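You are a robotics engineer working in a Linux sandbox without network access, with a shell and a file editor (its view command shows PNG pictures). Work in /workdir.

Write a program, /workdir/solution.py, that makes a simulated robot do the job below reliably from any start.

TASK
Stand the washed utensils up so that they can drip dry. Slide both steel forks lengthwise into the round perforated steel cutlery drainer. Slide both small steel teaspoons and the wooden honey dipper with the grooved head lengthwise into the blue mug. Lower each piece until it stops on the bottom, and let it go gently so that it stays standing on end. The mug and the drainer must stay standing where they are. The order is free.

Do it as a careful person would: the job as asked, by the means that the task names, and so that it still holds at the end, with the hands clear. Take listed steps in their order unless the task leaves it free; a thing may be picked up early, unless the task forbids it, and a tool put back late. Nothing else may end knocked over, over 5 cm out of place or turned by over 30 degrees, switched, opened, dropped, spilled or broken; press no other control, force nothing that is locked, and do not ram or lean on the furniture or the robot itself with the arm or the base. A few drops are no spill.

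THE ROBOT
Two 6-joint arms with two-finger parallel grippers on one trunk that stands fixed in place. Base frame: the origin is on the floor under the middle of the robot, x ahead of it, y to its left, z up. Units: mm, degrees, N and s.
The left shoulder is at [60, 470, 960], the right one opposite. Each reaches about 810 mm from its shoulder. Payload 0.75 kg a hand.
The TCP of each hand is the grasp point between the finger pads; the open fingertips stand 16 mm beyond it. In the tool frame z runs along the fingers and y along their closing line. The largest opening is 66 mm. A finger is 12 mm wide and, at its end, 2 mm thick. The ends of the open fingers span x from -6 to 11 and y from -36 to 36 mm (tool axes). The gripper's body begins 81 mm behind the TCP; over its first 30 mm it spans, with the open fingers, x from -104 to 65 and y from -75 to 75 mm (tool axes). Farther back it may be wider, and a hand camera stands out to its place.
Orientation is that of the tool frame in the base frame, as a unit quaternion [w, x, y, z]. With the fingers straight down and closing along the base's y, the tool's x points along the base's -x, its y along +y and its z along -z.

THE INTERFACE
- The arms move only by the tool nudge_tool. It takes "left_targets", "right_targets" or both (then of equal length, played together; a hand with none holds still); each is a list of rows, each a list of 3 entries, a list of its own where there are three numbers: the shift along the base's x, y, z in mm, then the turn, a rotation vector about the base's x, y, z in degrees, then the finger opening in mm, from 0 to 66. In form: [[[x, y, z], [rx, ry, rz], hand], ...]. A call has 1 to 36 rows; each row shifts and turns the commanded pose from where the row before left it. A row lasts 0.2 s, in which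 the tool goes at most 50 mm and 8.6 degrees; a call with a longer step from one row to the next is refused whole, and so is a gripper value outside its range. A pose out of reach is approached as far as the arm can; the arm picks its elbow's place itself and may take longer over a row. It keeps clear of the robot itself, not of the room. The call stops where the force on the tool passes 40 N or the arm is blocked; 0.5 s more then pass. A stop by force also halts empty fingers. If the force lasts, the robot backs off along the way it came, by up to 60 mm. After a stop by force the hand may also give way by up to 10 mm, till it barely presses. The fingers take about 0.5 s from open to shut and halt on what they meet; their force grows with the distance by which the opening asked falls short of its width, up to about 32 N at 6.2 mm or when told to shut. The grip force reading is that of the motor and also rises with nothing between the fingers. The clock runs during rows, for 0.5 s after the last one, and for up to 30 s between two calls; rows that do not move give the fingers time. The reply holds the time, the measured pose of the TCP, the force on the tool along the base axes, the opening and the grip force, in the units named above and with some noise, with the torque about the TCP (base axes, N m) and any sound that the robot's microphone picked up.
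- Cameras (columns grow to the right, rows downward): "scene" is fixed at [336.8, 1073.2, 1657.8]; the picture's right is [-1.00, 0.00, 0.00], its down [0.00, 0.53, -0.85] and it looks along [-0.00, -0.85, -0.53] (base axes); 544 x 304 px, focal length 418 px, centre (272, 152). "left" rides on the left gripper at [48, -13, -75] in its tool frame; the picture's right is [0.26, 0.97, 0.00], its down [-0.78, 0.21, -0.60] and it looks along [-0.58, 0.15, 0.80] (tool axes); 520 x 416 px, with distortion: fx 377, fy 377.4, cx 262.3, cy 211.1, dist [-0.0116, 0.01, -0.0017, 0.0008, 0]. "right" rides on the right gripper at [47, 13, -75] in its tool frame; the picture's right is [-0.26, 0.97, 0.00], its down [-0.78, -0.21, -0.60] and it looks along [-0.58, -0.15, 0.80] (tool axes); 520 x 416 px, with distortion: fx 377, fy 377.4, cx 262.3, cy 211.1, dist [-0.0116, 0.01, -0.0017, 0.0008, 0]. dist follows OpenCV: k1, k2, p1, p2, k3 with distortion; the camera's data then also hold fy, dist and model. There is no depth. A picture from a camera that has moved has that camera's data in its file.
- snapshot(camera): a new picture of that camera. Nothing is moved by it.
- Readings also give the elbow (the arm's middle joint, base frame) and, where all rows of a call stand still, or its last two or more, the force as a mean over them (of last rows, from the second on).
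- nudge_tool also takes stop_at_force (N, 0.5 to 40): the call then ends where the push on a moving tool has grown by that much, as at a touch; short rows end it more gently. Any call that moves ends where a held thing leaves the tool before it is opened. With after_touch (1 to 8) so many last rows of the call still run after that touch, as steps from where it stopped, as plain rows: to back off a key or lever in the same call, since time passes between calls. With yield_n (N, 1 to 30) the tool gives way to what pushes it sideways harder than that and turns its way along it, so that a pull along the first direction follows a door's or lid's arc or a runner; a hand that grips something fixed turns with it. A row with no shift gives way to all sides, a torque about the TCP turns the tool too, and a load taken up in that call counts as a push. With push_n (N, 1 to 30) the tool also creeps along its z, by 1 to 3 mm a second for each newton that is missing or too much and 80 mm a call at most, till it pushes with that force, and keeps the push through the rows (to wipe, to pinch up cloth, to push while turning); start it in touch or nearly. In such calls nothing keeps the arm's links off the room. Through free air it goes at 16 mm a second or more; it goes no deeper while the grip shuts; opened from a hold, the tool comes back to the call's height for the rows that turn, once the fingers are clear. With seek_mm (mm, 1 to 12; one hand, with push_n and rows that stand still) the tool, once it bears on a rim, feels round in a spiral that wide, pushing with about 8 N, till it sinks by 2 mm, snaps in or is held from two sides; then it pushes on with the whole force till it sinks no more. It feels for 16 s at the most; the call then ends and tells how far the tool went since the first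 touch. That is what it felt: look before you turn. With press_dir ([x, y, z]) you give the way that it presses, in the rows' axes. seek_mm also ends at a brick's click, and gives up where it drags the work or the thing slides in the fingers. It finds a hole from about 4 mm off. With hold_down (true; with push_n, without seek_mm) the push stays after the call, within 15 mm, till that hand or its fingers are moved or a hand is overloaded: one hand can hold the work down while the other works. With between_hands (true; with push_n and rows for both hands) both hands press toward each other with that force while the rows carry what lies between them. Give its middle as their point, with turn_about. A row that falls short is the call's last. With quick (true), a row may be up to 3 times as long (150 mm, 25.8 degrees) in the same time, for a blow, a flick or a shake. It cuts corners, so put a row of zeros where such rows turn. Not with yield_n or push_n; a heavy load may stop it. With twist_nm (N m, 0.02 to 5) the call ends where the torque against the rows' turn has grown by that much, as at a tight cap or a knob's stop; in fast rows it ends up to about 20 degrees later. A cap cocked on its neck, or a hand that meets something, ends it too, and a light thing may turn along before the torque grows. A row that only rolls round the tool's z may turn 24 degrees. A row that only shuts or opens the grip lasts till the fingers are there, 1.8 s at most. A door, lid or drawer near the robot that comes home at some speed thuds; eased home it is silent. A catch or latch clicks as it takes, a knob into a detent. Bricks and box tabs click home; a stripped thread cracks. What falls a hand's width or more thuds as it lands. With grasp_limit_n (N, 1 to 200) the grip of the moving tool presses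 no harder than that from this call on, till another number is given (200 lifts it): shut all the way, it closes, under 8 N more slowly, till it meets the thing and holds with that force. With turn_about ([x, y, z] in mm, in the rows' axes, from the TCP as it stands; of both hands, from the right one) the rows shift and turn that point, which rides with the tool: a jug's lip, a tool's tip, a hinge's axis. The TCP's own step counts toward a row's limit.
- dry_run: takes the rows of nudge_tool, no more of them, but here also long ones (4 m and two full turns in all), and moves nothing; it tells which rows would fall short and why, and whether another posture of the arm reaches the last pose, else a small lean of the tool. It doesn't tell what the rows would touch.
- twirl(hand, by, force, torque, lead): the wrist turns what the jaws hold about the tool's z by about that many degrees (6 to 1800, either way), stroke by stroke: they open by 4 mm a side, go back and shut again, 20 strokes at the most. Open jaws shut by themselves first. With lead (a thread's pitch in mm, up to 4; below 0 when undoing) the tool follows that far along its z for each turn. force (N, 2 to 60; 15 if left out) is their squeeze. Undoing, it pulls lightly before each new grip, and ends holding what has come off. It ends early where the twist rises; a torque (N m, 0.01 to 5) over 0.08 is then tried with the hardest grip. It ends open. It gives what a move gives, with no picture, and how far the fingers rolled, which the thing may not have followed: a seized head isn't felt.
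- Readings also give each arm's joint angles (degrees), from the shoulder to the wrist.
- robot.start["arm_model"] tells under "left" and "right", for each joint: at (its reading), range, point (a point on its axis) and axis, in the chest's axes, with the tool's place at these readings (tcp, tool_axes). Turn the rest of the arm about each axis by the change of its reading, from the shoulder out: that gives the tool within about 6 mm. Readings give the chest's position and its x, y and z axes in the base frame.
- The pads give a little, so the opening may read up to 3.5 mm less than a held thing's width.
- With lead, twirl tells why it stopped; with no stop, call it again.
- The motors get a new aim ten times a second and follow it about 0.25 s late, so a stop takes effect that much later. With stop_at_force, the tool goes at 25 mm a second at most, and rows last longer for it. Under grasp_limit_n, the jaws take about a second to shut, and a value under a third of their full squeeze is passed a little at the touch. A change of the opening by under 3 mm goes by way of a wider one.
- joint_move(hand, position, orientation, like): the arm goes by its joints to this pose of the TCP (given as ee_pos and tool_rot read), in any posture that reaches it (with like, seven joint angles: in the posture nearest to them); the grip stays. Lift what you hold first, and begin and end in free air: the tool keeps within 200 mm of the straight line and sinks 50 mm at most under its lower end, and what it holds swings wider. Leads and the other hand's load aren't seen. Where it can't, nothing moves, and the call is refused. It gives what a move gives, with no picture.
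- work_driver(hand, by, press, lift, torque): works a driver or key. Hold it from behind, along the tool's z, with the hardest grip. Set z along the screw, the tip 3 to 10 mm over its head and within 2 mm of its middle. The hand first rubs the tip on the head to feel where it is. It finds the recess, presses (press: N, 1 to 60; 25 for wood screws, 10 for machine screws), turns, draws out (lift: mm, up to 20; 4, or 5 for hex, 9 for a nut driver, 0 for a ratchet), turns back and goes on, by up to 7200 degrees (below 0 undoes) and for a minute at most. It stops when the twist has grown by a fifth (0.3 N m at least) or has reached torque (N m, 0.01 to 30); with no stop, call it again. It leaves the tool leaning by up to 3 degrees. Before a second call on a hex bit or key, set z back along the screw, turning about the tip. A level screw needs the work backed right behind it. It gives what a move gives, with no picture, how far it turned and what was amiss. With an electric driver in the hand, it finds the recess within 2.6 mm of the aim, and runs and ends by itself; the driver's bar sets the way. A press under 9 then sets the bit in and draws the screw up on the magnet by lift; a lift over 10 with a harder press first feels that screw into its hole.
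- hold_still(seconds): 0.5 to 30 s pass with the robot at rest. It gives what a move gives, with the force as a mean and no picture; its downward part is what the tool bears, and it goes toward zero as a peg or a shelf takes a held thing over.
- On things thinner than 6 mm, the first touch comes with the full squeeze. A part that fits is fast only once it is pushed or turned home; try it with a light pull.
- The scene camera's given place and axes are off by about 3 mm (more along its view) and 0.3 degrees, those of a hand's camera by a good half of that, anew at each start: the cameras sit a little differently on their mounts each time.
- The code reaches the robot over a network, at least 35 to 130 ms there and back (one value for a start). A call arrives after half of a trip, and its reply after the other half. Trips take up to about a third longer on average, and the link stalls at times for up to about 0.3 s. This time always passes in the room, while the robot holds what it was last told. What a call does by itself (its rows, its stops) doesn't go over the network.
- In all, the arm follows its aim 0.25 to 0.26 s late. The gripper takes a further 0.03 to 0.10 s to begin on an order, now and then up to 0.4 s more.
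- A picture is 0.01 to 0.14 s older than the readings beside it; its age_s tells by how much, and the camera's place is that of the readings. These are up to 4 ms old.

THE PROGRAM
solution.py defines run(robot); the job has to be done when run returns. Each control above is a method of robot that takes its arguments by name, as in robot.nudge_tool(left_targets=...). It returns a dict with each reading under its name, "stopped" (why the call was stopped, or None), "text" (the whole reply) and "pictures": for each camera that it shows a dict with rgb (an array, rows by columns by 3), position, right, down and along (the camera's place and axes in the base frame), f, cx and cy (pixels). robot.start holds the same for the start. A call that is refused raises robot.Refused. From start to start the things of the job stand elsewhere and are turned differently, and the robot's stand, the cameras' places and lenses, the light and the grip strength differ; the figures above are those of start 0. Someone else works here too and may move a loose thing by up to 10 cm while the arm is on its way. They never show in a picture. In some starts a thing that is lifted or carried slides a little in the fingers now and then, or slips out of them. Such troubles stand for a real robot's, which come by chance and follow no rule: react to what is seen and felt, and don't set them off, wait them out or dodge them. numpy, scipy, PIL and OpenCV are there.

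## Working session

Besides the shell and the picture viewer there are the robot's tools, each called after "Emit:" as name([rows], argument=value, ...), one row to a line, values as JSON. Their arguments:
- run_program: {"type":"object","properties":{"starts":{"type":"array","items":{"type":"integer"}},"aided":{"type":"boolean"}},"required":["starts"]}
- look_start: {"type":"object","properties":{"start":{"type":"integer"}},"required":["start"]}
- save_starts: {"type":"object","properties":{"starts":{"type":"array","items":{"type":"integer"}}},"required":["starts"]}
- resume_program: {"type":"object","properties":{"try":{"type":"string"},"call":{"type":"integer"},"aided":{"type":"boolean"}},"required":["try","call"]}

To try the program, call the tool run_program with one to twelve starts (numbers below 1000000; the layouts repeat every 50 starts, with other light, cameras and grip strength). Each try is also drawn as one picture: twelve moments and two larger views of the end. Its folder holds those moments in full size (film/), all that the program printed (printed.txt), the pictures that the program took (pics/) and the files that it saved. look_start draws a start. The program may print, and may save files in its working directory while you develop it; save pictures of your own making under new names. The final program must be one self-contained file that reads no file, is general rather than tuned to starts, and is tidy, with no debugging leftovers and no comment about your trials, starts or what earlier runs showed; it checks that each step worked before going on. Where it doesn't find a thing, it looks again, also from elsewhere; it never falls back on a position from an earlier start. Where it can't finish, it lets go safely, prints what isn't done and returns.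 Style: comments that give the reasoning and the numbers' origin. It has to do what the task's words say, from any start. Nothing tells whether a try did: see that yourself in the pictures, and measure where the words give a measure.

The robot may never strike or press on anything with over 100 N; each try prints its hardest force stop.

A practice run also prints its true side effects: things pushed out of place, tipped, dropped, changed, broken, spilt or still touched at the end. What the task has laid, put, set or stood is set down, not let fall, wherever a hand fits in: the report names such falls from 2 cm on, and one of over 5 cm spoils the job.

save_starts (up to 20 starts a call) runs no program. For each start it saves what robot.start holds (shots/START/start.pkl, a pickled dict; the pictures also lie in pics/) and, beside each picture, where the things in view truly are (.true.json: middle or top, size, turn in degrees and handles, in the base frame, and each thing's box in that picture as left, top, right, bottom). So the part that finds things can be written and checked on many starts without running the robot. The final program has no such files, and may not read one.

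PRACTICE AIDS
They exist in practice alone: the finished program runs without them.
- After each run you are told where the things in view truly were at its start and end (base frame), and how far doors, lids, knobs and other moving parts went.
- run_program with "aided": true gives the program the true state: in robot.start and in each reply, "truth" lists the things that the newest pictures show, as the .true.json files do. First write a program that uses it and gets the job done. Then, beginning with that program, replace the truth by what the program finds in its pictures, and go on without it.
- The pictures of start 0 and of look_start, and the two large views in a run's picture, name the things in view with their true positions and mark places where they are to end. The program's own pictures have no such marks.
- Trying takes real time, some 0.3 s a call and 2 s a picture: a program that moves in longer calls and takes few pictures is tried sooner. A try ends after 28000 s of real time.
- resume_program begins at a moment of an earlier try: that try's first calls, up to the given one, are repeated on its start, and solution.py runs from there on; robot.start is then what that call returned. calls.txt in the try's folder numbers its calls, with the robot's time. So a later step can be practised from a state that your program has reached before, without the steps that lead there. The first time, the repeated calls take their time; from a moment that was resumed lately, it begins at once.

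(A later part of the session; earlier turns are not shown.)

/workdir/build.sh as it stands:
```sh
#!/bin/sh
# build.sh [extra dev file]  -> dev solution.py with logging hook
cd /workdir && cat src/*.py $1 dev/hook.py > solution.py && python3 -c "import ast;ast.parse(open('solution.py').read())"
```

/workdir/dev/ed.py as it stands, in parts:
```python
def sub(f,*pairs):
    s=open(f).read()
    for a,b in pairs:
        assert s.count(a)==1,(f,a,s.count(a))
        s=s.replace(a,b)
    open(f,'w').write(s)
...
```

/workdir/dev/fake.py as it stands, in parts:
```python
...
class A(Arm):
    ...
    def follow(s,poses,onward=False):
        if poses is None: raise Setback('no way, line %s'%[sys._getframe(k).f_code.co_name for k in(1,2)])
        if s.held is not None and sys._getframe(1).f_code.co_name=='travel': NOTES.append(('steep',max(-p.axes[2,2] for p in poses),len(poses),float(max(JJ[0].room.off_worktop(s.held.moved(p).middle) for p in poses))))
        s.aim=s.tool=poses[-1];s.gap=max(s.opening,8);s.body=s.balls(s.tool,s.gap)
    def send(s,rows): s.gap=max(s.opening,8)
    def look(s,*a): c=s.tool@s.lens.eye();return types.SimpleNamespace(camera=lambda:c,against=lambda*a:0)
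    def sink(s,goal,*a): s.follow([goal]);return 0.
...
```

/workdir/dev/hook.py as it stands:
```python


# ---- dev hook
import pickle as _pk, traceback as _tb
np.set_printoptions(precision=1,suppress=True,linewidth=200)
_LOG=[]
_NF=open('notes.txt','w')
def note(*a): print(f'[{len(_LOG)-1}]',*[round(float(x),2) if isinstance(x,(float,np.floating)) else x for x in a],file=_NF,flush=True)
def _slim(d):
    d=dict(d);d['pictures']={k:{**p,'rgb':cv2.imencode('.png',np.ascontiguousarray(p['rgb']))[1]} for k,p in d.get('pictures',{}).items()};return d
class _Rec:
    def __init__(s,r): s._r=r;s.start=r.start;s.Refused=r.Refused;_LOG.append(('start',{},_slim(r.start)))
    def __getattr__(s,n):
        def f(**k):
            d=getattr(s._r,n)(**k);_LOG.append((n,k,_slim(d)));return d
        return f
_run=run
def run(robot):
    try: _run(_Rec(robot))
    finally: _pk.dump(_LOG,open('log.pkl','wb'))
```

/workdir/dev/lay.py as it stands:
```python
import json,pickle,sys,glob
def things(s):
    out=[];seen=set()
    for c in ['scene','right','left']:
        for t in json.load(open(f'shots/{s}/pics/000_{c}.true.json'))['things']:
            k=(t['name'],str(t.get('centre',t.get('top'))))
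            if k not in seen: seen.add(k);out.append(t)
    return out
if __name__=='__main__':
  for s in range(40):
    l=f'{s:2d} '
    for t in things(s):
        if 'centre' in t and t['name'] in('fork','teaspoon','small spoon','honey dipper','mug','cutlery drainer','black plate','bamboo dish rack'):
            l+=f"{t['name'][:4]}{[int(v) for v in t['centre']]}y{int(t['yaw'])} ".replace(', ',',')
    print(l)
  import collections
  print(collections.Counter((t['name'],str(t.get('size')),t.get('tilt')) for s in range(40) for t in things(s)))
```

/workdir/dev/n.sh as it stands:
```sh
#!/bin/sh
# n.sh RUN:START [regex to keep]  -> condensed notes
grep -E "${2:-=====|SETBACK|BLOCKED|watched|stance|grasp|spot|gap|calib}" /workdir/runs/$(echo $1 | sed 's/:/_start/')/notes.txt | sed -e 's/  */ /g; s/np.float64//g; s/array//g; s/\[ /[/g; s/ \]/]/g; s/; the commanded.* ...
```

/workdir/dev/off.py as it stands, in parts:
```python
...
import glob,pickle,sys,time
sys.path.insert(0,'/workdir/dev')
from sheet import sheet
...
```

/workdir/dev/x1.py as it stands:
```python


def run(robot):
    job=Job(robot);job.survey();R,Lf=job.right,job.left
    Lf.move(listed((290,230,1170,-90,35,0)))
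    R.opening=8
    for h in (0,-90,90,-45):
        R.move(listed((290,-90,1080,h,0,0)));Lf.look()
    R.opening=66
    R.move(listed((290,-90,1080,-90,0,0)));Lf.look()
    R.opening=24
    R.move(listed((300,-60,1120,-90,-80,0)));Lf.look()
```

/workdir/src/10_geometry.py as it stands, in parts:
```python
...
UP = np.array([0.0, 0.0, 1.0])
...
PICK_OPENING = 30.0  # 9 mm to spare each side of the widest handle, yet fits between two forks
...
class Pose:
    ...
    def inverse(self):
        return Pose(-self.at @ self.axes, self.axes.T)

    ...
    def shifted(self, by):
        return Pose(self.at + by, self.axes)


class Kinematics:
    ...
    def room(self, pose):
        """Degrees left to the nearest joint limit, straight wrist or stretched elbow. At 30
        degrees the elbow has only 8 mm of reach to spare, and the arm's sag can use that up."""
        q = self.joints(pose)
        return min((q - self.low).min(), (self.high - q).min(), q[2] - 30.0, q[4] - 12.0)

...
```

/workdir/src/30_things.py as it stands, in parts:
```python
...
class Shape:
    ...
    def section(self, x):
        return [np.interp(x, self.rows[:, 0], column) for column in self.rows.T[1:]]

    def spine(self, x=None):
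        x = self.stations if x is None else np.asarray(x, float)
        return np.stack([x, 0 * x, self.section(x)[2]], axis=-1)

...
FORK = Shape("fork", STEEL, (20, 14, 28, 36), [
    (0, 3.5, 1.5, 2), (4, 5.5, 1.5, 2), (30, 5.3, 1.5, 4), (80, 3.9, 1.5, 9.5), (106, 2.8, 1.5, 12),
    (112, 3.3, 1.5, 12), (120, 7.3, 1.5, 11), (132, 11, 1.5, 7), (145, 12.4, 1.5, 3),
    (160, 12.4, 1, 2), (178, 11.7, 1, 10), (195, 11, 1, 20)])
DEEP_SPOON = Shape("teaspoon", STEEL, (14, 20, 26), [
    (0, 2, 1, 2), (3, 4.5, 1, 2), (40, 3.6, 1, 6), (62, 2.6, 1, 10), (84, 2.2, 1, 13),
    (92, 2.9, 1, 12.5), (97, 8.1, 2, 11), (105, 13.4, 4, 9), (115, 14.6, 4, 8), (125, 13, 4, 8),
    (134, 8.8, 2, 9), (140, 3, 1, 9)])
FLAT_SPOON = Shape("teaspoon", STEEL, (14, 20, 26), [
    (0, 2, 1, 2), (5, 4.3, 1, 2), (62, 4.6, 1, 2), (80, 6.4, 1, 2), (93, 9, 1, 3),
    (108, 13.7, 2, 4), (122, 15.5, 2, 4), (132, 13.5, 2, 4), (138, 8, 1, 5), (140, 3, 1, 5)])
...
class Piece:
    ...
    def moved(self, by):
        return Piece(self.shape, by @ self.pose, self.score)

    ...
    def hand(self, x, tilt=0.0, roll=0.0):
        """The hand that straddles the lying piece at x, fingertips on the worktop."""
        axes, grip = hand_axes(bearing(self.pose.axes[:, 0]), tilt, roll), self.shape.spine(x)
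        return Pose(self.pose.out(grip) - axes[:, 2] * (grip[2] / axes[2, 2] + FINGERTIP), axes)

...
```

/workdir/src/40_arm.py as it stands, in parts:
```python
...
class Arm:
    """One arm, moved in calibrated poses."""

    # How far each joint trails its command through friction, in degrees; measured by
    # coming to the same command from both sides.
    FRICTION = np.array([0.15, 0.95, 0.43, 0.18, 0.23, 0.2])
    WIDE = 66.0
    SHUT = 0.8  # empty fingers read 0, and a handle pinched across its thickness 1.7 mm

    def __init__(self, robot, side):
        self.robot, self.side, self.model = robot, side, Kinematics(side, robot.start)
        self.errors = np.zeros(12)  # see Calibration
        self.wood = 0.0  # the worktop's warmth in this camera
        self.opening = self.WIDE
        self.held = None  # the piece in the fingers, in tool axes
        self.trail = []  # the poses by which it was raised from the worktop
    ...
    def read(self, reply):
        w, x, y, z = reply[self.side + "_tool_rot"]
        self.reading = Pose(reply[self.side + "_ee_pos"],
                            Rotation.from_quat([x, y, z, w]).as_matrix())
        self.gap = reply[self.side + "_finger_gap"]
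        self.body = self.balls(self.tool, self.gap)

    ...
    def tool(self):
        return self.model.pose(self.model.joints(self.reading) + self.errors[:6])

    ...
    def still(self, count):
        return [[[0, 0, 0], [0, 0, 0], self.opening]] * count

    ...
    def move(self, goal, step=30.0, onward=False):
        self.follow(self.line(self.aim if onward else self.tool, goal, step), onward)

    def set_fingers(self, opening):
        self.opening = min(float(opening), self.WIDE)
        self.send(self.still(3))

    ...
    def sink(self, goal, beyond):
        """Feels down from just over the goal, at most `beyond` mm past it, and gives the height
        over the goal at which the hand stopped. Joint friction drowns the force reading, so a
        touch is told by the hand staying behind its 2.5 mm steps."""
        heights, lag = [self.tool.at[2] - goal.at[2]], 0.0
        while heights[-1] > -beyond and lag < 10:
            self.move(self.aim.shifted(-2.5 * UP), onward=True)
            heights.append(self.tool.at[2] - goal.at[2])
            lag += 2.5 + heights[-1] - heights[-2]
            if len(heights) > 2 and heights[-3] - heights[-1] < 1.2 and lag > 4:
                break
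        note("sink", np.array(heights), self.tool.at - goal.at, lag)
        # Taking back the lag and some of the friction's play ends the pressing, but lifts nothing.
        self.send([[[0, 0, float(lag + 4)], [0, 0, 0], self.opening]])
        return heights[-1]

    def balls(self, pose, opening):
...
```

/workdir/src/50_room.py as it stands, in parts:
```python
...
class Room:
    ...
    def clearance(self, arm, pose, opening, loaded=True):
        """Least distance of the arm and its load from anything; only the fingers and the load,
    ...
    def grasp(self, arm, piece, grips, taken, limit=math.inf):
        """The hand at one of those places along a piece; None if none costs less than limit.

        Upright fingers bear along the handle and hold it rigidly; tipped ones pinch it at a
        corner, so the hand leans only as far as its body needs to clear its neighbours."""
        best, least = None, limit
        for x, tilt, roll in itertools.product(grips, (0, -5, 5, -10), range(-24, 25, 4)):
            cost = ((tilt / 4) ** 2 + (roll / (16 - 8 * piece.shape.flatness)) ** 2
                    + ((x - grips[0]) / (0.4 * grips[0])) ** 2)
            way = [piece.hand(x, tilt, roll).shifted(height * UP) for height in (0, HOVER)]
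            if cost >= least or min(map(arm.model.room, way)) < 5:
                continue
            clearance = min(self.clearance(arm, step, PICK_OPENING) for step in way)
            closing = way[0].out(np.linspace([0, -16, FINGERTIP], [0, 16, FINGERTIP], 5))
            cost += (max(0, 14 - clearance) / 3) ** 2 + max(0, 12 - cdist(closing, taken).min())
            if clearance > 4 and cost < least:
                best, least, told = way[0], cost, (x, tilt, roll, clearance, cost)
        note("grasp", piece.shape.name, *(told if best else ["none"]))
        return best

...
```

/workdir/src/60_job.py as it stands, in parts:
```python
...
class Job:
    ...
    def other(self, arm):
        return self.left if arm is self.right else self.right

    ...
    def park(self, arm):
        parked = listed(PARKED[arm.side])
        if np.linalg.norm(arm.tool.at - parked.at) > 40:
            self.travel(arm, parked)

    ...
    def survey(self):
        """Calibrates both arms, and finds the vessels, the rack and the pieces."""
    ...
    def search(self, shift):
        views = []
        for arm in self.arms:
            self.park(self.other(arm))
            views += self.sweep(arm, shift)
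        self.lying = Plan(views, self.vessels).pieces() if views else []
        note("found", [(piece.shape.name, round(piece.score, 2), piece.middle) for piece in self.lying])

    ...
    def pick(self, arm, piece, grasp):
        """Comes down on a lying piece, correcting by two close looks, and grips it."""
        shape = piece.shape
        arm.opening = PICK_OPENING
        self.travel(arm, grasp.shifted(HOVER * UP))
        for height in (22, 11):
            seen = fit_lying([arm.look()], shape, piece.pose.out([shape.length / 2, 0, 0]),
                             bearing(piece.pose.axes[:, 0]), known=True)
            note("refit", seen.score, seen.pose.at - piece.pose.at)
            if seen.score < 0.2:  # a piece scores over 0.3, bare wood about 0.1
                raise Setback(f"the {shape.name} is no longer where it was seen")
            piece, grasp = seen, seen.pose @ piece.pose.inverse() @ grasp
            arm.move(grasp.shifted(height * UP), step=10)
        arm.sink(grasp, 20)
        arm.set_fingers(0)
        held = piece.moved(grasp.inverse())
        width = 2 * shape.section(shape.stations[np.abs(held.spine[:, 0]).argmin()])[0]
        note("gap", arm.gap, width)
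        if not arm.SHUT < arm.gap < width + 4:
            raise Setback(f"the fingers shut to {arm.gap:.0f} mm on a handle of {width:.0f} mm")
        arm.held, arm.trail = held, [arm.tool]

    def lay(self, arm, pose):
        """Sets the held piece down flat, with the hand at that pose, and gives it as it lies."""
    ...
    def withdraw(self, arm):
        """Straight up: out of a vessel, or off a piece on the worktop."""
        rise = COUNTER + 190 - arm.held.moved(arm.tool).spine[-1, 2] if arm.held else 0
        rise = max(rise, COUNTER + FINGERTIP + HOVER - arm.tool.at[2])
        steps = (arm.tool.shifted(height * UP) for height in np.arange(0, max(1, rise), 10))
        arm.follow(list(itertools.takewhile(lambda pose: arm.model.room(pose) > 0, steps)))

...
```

View /workdir/v/a.png

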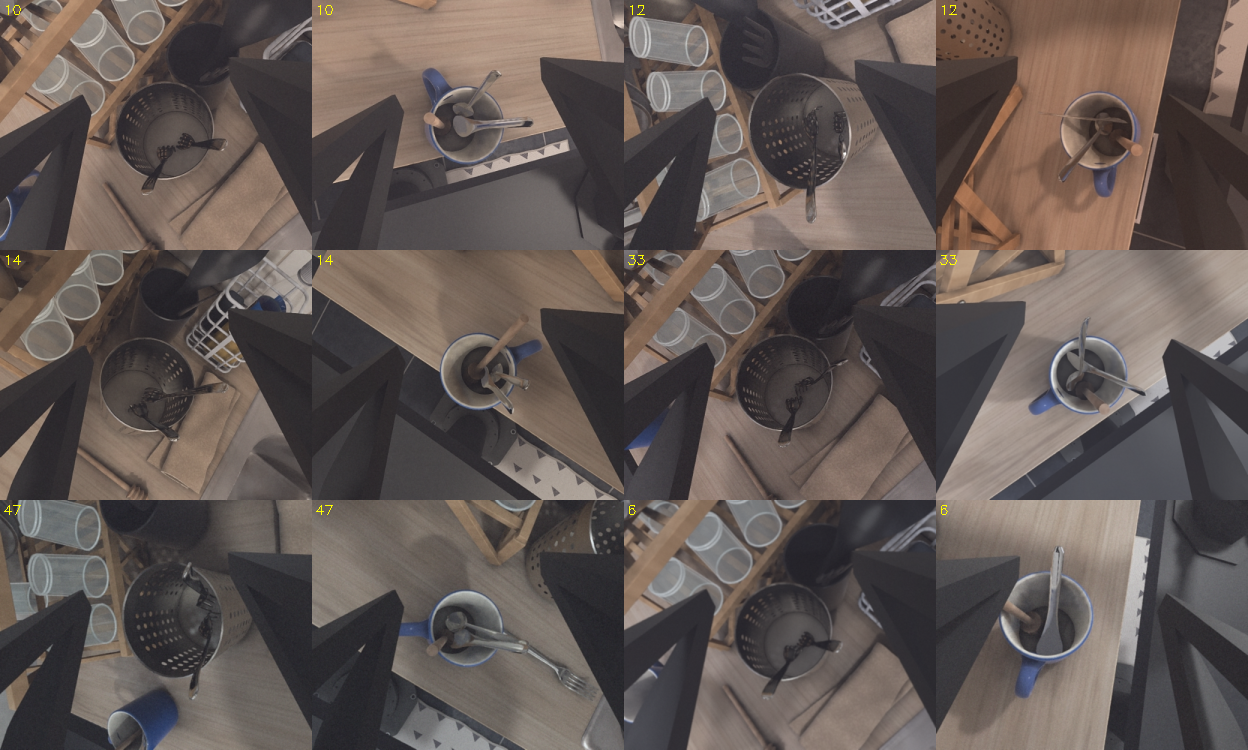

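```bash
cd /workdir; cat dev/ed.py; cat > /tmp/e.py <<'E'
import sys;sys.path.insert(0,'/workdir/dev')
from ed import *
sub('40_arm.py','''        # Taking back the lag and some of the friction's play ends the pressing, but lifts nothing.
        self.send([[[0, 0, float(lag + 4)], [0, 0, 0], self.opening]])
        return heights[-1]
''','''        self.ease(lag + self.PLAY)
        return heights[-1]

    def ease(self, rise):
        """Raises the command alone. Fingers that shut while they press on the worktop jam."""
        self.send([[[0, 0, float(rise)], [0, 0, 0], self.opening]] + self.still(1))

    def tap(self, drop):
        """After sink, touches down once more from that far up."""
        self.ease(-self.PLAY - drop - 2.5)
        self.ease(self.PLAY + 2.5)
''')
sub('40_arm.py','''    WIDE = 66.0
''','''    PLAY = 4.0  # mm by which a command can go back, past the friction, before the hand follows
    WIDE = 66.0
''')
sub('50_room.py','''            cost = ((tilt / 4) ** 2 + (roll / (16 - 8 * piece.shape.flatness)) ** 2
                    + ((x - grips[0]) / (0.4 * grips[0])) ** 2)
''','''            # Rolled, one fingertip is higher, and has to reach well below the handle's middle.
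            wide, _, middle = piece.shape.section(x)
            raised = (2 * wide + 2) * math.sin(math.radians(roll)) / middle
            cost = (tilt / 4) ** 2 + (4 * raised) ** 2 + ((x - grips[0]) / (0.4 * grips[0])) ** 2
''')
sub('60_job.py','''        arm.sink(grasp, 20)
        arm.set_fingers(0)
        held = piece.moved(grasp.inverse())
        width = 2 * shape.section(shape.stations[np.abs(held.spine[:, 0]).argmin()])[0]
''','''        held, slope = piece.moved(grasp.inverse()), abs(grasp.axes[2, 1])
        width = 2 * shape.section(shape.stations[np.abs(held.spine[:, 0]).argmin()])[0]
        arm.sink(grasp, 20)
        # A rolled hand stands on one fingertip, which rises as it shuts, so the hand has to follow.
        for opening in (width + 12, width + 4) if slope > 0.02 else ():
            drop = slope * (arm.opening - opening) / 2
            arm.set_fingers(opening)
            arm.tap(drop)
            note("tap", drop, arm.tool.at - grasp.at)
        arm.set_fingers(0)
''')
E
python3 /tmp/e.py && cat dev/x1.py dev/fake.py; grep -n "teaspoon\|" runs/017_start6/calls.txt | sed -n 248,260p | cut -c1-120
```

```text
def sub(f,*pairs):
    s=open(f).read()
    for a,b in pairs:
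        assert s.count(a)==1,(f,a,s.count(a))
        s=s.replace(a,b)
    open(f,'w').write(s)
def between(f,a,b,new):
    s=open(f).read();i=s.index(a);j=s.index(b,i) if b else len(s);open(f,'w').write(s[:i]+new+s[j:])
248:248 481.5 s snapshot
249:249 483.2 s nudge_tool
250:250 483.3 s snapshot
251:251 495.2 s nudge_tool
252:252 495.3 s snapshot
253:253 503.5 s nudge_tool
254:254 505.6 s nudge_tool
255:255 505.7 s snapshot
256:256 507.9 s nudge_tool
257:257 508.0 s snapshot
258:258 518.2 s nudge_tool
259:259 521.6 s nudge_tool
260:260 521.7 s snapshotTraceback (most recent call last):
  File "/tmp/e.py", line 3, in <module>
    sub('40_arm.py','''        # Taking back the lag and some of the friction's play ends the pressing, but lifts nothing.
    ~~~^^^^^^^^^^^^^^^^^^^^^^^^^^^^^^^^^^^^^^^^^^^^^^^^^^^^^^^^^^^^^^^^^^^^^^^^^^^^^^^^^^^^^^^^^^^^^^^^^^^^^^^^^^^^^^^^^^^
            self.send([[[0, 0, float(lag + 4)], [0, 0, 0], self.opening]])
            ^^^^^^^^^^^^^^^^^^^^^^^^^^^^^^^^^^^^^^^^^^^^^^^^^^^^^^^^^^^^^^
    ...<11 lines>...
            self.ease(self.PLAY + 2.5)
            ^^^^^^^^^^^^^^^^^^^^^^^^^^
    ''')
    ^^^^
  File "/workdir/dev/ed.py", line 2, in sub
    s=open(f).read()
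      ~~~~^^^
FileNotFoundError: [Errno 2] No such file or directory: '40_arm.py'
```

```bash
cd /workdir; cat > dev/ed.py <<'E'
def sub(f,a,b):
    f='/workdir/src/'+f;s=open(f).read();assert s.count(a)==1,(f,a[:60],s.count(a));open(f,'w').write(s.replace(a,b))
def between(f,a,b,new):
    f='/workdir/src/'+f;s=open(f).read();i=s.index(a);j=s.index(b,i) if b else len(s);open(f,'w').write(s[:i]+new+s[j:])
E
python3 /tmp/e.py && cat dev/fake.py
```

```text
"planner check without the simulator: python3 dev/fake.py FROM TO [verbose]"
import os;os.chdir('/workdir');os.environ['OMP_NUM_THREADS']=os.environ['OPENBLAS_NUM_THREADS']='1'
from off import *
import off,types
from lay import things
JJ=[];NOTES=[];off.note=lambda*a:NOTES.append(a)
SH={'fork':FORK,'teaspoon':DEEP_SPOON,'small spoon':FLAT_SPOON,'honey dipper':DIPPER}
class A(Arm):
    tool=None
    def __init__(s,side): 
        s.tool=listed(PARKED[side]);Arm.__init__(s,types.SimpleNamespace(start=START),side);s.steep=0
    def follow(s,poses,onward=False):
        if poses is None: raise Setback('no way, line %s'%[sys._getframe(k).f_code.co_name for k in(1,2)])
        if s.held is not None and sys._getframe(1).f_code.co_name=='travel': NOTES.append(('steep',max(-p.axes[2,2] for p in poses),len(poses),float(max(JJ[0].room.off_worktop(s.held.moved(p).middle) for p in poses))))
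        s.aim=s.tool=poses[-1];s.gap=max(s.opening,8);s.body=s.balls(s.tool,s.gap)
    def send(s,rows): s.gap=max(s.opening,8)
    def look(s,*a): c=s.tool@s.lens.eye();return types.SimpleNamespace(camera=lambda:c,against=lambda*a:0)
    def sink(s,goal,*a): s.follow([goal]);return 0.
def build(n):
    T=[t for t in things(n) if 'centre' in t];g=lambda k:[t for t in T if t['name']==k]
    sh=np.array(g('small spoon')[0]['centre'])-[409,284,902];off.Arm=lambda r,side:A(side);J=Job(None)
    m=g('mug')[0];J.mug.rim=np.array([*m['centre'][:2],995])-18.5*level(m['yaw']);J.mug.handle=m['yaw']
    J.drainer.rim=np.array([*(g('cutlery drainer')[0]['centre'] if g('cutlery drainer') else sh+[610,-129,0])[:2],1035.])
    P=Plan.__new__(Plan);x,y=np.mgrid[150:750:2.,-540:420:2.];P.points=np.dstack([x,y,x*0+906]);u=P.points-sh
    o=(u-[651,94,0])@turn('z',10);P.rack=lambda:np.maximum.accumulate((abs(o[...,0])<180)&(abs(o[...,1])<126),0);P.bare=(u[...,0]>295)&(u[...,1]>-315)&(u[...,1]<365)
    J.room=Room(J.arms,J.vessels,P);ps=[]
    for t in T:
        if t['name'] in SH:
            s=SH[t['name']];yaw=t['yaw']+{'small spoon':90,'honey dipper':-90}.get(t['name'],0)
            ps.append(Piece(s,Pose(np.array([*t['centre'][:2],900])-s.length/2*level(yaw),turn('z',yaw)),.5))
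    J.lying=list(ps);J.survey=lambda:0;J.search=lambda*a:0;off.fit_hanging=lambda v,h,t:(h,np.zeros(3))
    for v in J.vessels: v.find=lambda a,v=v:v.rim.copy() if a else None;v.find_contents=v.find_handle=lambda a:0
    off.fit_lying=lambda v,s,m,y,known:Piece(s,Pose(m-s.length/2*level(y),turn('z',y)),.5)
    JJ[:]=[J];return J
def f(x): return '%.2g'%x if isinstance(x,float) and abs(x)<10 else '%d'%x if isinstance(x,float) else str(np.int32(x)).replace('\n','') if isinstance(x,(np.ndarray,list)) else str(x)
if __name__=='__main__':
    off.print=lambda*a:0;ALL={}
    for n in range(int(sys.argv[1]),int(sys.argv[2])):
        NOTES.clear();t=time.time();J=build(n)
        try: J.work()
        except Setback as e: NOTES.append(('SETBACK',e))
        ALL[n]=list(NOTES)
        for a in NOTES:
            if len(sys.argv)>3 and a[0] in('=====','stance','raising','looked','steep','grasp') or a[0]=='SETBACK' or a[0]=='spot' : print(n,*map(f,a))
        if len(sys.argv)>3: print('time',time.time()-t)
    pickle.dump(ALL,open(f'/tmp/fake{sys.argv[1]}.pkl','wb'))
```

```bash
cd /workdir; cat > dev/x2.py <<'E'

def run(robot):
    job = Job(robot); job.survey()
    for shape in (FLAT_SPOON, DEEP_SPOON, FORK):
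        piece = [p for p in job.lying if p.shape is shape][0]
        arm = job.right if shape is FORK else job.left
        job.park(job.other(arm))
        for roll in (-8, -12, -16, 8):
            grasp = piece.hand(shape.grips[0], 0, roll)
            c = job.room.clearance(arm, grasp, PICK_OPENING)
            note("=====", shape.length, shape is FLAT_SPOON, roll, c)
            if c < 4: continue
            try:
                job.pick(arm, piece, grasp)
                start = arm.tool
                arm.move(start.shifted(30 * UP), step=10)
                arm.look()
                note("lifted gap", arm.gap)
                piece = job.lay(arm, start)
            except Setback as e:
                note("SETBACK", e)
                arm.held = None
                arm.set_fingers(30); job.withdraw(arm)
                if "no longer" in str(e):
                    job.search((0,0,0)); job.park(job.other(arm))
                    piece = [p for p in job.lying if p.shape is shape][0]
E
./build.sh dev/x2.py
```

```text
(no output)
```

Emit:
run_program(starts=[6,33], aided=true)

```text
start 6: the program ran to its end; ended at 421 s after 334 calls; force stops 0; side effects: none; picture: runs/018_start6/film.png
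truly, at the start (base frame, mm): fork middle [289.0, -336.0, 911.0], turned -83.0 degrees; fork middle [355.0, -330.0, 911.0], turned -90.0 degrees; teaspoon middle [279.0, 157.0, 907.0], turned 88.0 degrees; small spoon middle [359.0, 184.0, 902.0], turned 0.0 degrees; honey dipper middle [419.0, -278.0, 909.0], turned 0.0 degrees; black plate middle [469.0, -29.0, 1168.0], turned -80.0 degrees; mug middle [347.0, -127.0, 947.0], turned 83.0 degrees; drinking glass middle [505.0, -103.0, 1034.0], turned -89.0 degrees; drinking glass middle [541.0, 63.0, 1034.0], turned -10.0 degrees; cutlery drainer middle [560.0, -229.0, 967.0], turned -72.0 degrees; deep bowl middle [570.0, -12.0, 1158.0], turned -77.0 degrees; dish cloth middle [567.0, -364.0, 910.0], its own corners [[466.0, -320.0, 903.0], [474.0, -417.0, 912.0], [664.0, -380.0, 919.0], [662.0, -334.0, 903.0]], 39% lying open; drinking glass middle [573.0, -91.0, 1034.0], turned -69.0 degrees; bamboo dish rack middle [601.0, -6.0, 1021.0], turned -80.0 degrees; nylon fork middle [650.0, -214.0, 998.0], turned -21.0 degrees; flowered plate middle [617.0, -3.0, 1183.0], turned -77.0 degrees
truly, at the end (base frame, mm): fork middle [279.0, -339.0, 911.0], turned -75.0 degrees; fork middle [355.0, -330.0, 911.0], turned -90.0 degrees; teaspoon middle [286.0, 157.0, 907.0], turned 91.0 degrees; small spoon middle [356.0, 189.0, 902.0], turned 2.0 degrees; honey dipper middle [419.0, -278.0, 909.0], turned 0.0 degrees; mug middle [347.0, -127.0, 947.0], turned 83.0 degrees; cutlery drainer middle [560.0, -229.0, 967.0], turned -72.0 degrees; drinking glass middle [505.0, -103.0, 1034.0], turned -89.0 degrees; dish cloth middle [567.0, -364.0, 910.0], its own corners [[466.0, -320.0, 903.0], [474.0, -417.0, 912.0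], [664.0, -380.0, 919.0], [662.0, -334.0, 903.0]], 39% lying open; drinking glass middle [573.0, -91.0, 1034.0], turned -69.0 degrees; black plate middle [469.0, -29.0, 1168.0], turned -80.0 degrees; nylon fork middle [650.0, -214.0, 998.0], turned -21.0 degrees; utensil pot middle [659.0, -188.0, 963.0], turned -90.0 degrees; drinking glass middle [642.0, -78.0, 1034.0], turned -51.0 degrees; bamboo dish rack middle [601.0, -6.0, 1021.0], turned -80.0 degrees; deep bowl middle [570.0, -12.0, 1158.0], turned -77.0 degrees

start 33: the program ran to its end; ended at 407 s after 342 calls; force stops 0; side effects: none; picture: runs/018_start33/film.png
truly, at the start (base frame, mm): fork middle [303.0, -300.0, 911.0], turned -95.0 degrees; fork middle [355.0, -280.0, 911.0], turned -90.0 degrees; teaspoon middle [289.0, 145.0, 907.0], turned 98.0 degrees; small spoon middle [359.0, 234.0, 902.0], turned 0.0 degrees; honey dipper middle [419.0, -228.0, 909.0], turned 0.0 degrees; mug middle [326.0, -25.0, 947.0], turned 90.0 degrees; drinking glass middle [505.0, -53.0, 1034.0], turned -89.0 degrees; cutlery drainer middle [560.0, -179.0, 967.0], turned -72.0 degrees; dish cloth middle [567.0, -314.0, 910.0], its own corners [[466.0, -270.0, 903.0], [474.0, -367.0, 912.0], [664.0, -330.0, 919.0], [662.0, -284.0, 903.0]], 39% lying open; black plate middle [469.0, 21.0, 1168.0], turned -80.0 degrees; drinking glass middle [573.0, -41.0, 1034.0], turned -69.0 degrees; nylon fork middle [650.0, -164.0, 998.0], turned -21.0 degrees; utensil pot middle [659.0, -138.0, 963.0], turned -90.0 degrees; deep nylon spoon middle [687.0, -148.0, 1021.0], turned -61.0 degrees; deep bowl middle [570.0, 38.0, 1158.0], turned -77.0 degrees; drinking glass middle [642.0, -28.0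, 1034.0], turned -51.0 degrees
truly, at the end (base frame, mm): fork middle [295.0, -302.0, 911.0], turned -91.0 degrees; cutlery drainer top [560.0, -178.0, 903.0], turned -90.0 degrees; fork middle [355.0, -280.0, 911.0], turned -90.0 degrees; teaspoon middle [286.0, 151.0, 907.0], turned 97.0 degrees; mug top [326.0, -43.0, 907.0], turned 90.0 degrees; small spoon middle [352.0, 241.0, 902.0], turned 2.0 degrees; honey dipper middle [419.0, -228.0, 909.0], turned 0.0 degrees; mug middle [326.0, -25.0, 947.0], turned 90.0 degrees; cutlery drainer middle [560.0, -179.0, 967.0], turned -72.0 degrees; drinking glass middle [505.0, -53.0, 1034.0], turned -89.0 degrees; dish cloth middle [567.0, -314.0, 910.0], its own corners [[466.0, -270.0, 903.0], [474.0, -367.0, 912.0], [664.0, -330.0, 919.0], [662.0, -284.0, 903.0]], 39% lying open; drinking glass middle [573.0, -41.0, 1034.0], turned -69.0 degrees; black plate middle [469.0, 21.0, 1168.0], turned -80.0 degrees; nylon fork middle [650.0, -164.0, 998.0], turned -21.0 degrees; drinking glass middle [541.0, 113.0, 1034.0], turned -10.0 degrees; utensil pot middle [659.0, -138.0, 963.0], turned -90.0 degrees
truly, parts that move: tap spout turns from -15 (shut) to 50 (open) degrees: 0 at the start, 0 to 0 on the way, 0 at the end; pan cupboard door turns from 0 (shut) to 92 (open) degrees: 0 at the start, 0 to 0 on the way, 0 at the end
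```

```bash
cd /workdir; for s in 6 33; do echo "== $s"; dev/n.sh 018:$s '=====|SETBACK|gap|tap|sink' 200 | sed -E 's/sink \[[^]]*\]/sink/; s/^\[[0-9]+\] //' | tr '\n' ' ' | sed 's/=====/\n/g'; done
```

```text
== 6

 140.0 True -8 7.17 sink [1. 1. 2.2] 4.6 tap 0.65 [0.5 1.6 1.7] tap 0.56 [0.8 2.3 1.1] gap 8.4 8.7 lifted gap 8.4 sink [0.8 -0.6 0.] 4.5 
 140.0 True -12 11.84 sink [0.9 0.1 2.2] 6.6 tap 0.96 [0.1 1.2 1.4] tap 0.82 [-0.6 2.5 0.3] gap 8.6 8.7 lifted gap 8.6 sink [0.9 0.2 -0.1] 4.3 
 140.0 True -16 18.38 sink [-0.3 0. 3.] 4.7 tap 1.29 [-1.2 1.7 1.7] tap 1.11 [-0.5 1.2 0.6] gap 8.4 8.7 lifted gap 8.4 sink [1.3 -0.2 -0.7] 5.9 
 140.0 True 8 2.41 
 140.0 False -8 65.22 sink [0.4 0.1 1.4] 4.6 tap 0.66 [-0.1 0.7 0.9] tap 0.56 [-0.1 0.6 0.5] gap 8.4 8.45 lifted gap 8.4 sink [1.2 -1.2 -0.7] 4.9 
 140.0 False -12 71.57 sink [0. -0.9 1.7] 5.9 tap 0.97 [-0.6 0.2 0.7] tap 0.81 [0.1 1.1 0.1] gap 0.0 8.45 SETBACK the fingers shut to 0 mm on a handle of 8 mm 
 140.0 False -16 72.05 sink [1.3 0.3 2.9] 4.8 tap 1.3 [0.4 1.1 1.8] tap 1.08 [0.3 0.3 0.6] gap 0.0 8.45 SETBACK the fingers shut to 0 mm on a handle of 8 mm 
 140.0 False 8 33.64 SETBACK the teaspoon is no longer where it was seen 
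 195.0 False -8 25.62 sink [1.2 0.2 1.9] 5.85 tap 0.5 [-0.8 -0.8 2.2] tap 0.56 [0.1 -0. 1.3] gap 0.0 10.76 SETBACK the fingers shut to 0 mm on a handle of 11 mm 
 195.0 False -12 20.11 sink [0.6 0. 3.2] 4.45 tap 0.75 [-0.5 -0.5 2.9] tap 0.83 [-0.4 -0.2 2.] gap 0.0 10.76 SETBACK the fingers shut to 0 mm on a handle of 11 mm 
 195.0 False -16 14.84 sink [0.6 0.1 4.4] 6.45 tap 1.0 [-1.9 -0.8 3.9] tap 1.1 [-2.1 -0.7 3.2] gap 0.0 10.76 SETBACK the fingers shut to 0 mm on a handle of 11 mm 
 195.0 False 8 49.04 sink [0.1 1.4 -2.2] 4.84 tap 0.5 [-1.2 0.9 -1.6] tap 0.56 [-2.1 0.7 -1.6] gap 22.1 10.76 SETBACK the fingers shut to 22 mm on a handle of 11 mm == 33

 140.0 True -8 7.17 sink [0.8 0.8 1.] 4.43 tap 0.65 [0.2 2.4 0.3] tap 0.56 [0.1 2.9 0.2] gap 8.3 8.7 lifted gap 8.3 sink [-0.7 0.6 -0.7] 4.8 
 140.0 True -12 11.84 sink [0.1 -0.1 2.] 5.62 tap 0.98 [-0.6 0.8 0.9] tap 0.84 [-0.9 -0.3 0.2] gap 8.3 8.7 lifted gap 8.3 sink [0.3 0.9 -0.5] 5.2 
 140.0 True -16 18.38 sink [0.4 -0. 2.6] 6.8 tap 1.29 [-0.4 1.7 1.3] tap 1.11 [0.1 0.6 0.] gap 8.3 8.7 lifted gap 8.3 sink [-0.6 0.7 -0.5] 5.33 
 140.0 True 8 3.61 
 140.0 False -8 7.24 sink [0.6 1.5 0.7] 4.73 tap 0.66 [0.2 1.9 0.3] tap 0.56 [0.3 2.9 -0.2] gap 8.3 8.45 lifted gap 8.1 SETBACK the left arm was stopped: stopped in row 2 (left hand): the held thing left the tool 
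 140.0 False -12 11.95 sink [0. 0.9 1.8] 6.03 tap 0.99 [-0.3 1.7 1.] tap 0.83 [-0.9 2.9 -0.] gap 8.3 8.45 lifted gap 8.3 sink [2.2 -1.2 -0.5] 8.65 
 140.0 False -16 21.17 sink [0. 0.5 3.2] 4.42 tap 1.34 [0.7 1.4 1.7] tap 1.12 [0.5 1.4 0.8] gap 8.1 8.45 lifted gap 8.3 sink [0.9 -0.6 -0.5] 5.09 
 140.0 False 8 -0.05 
 195.0 False -8 74.23 sink [1.2 -0.4 2.1] 5.27 tap 0.5 [-0.6 -0.1 2.] tap 0.56 [-1.4 -0.6 1.6] gap 0.0 10.76 SETBACK the fingers shut to 0 mm on a handle of 11 mm 
 195.0 False -12 75.09 sink [-0.5 0.3 3.3] 4.93 tap 0.75 [-3. 1.2 3.] tap 0.83 [-2.7 0.4 2.2] gap 0.0 10.76 SETBACK the fingers shut to 0 mm on a handle of 11 mm 
 195.0 False -16 70.39 SETBACK the fork is no longer where it was seen 
 195.0 False 8 80.22 sink [0.7 -1.5 3.9] 5.45 tap 0.5 [-0.7 -3.3 3.7] tap 0.56 [-1.1 -3. 2.9] gap 10.4 10.76 lifted gap 10.4 sink [1.8 -0.8 -0.2] 4.52 
```

```bash
cd /workdir; cat > /tmp/e.py <<'E'
import sys;sys.path.insert(0,'/workdir/dev')
from ed import *
sub('50_room.py','''            # Rolled, one fingertip is higher, and has to reach well below the handle's middle.
            wide, _, middle = piece.shape.section(x)
            raised = (2 * wide + 2) * math.sin(math.radians(roll)) / middle
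            cost = (tilt / 4) ** 2 + (4 * raised) ** 2 + ((x - grips[0]) / (0.4 * grips[0])) ** 2
''','''            # Any roll raises one fingertip, which then barely catches the edge of a flat handle.
            wide, _, height = piece.shape.section(x)
            raised = (2 * wide + 2) * math.sin(math.radians(roll)) / height
            cost = ((tilt / 4) ** 2 + (4 * raised) ** 2 + 4 * piece.shape.flatness * (roll != 0)
                    + ((x - grips[0]) / (0.4 * grips[0])) ** 2)
''')
E
python3 /tmp/e.py && ./build.sh
```

```text
(no output)
```

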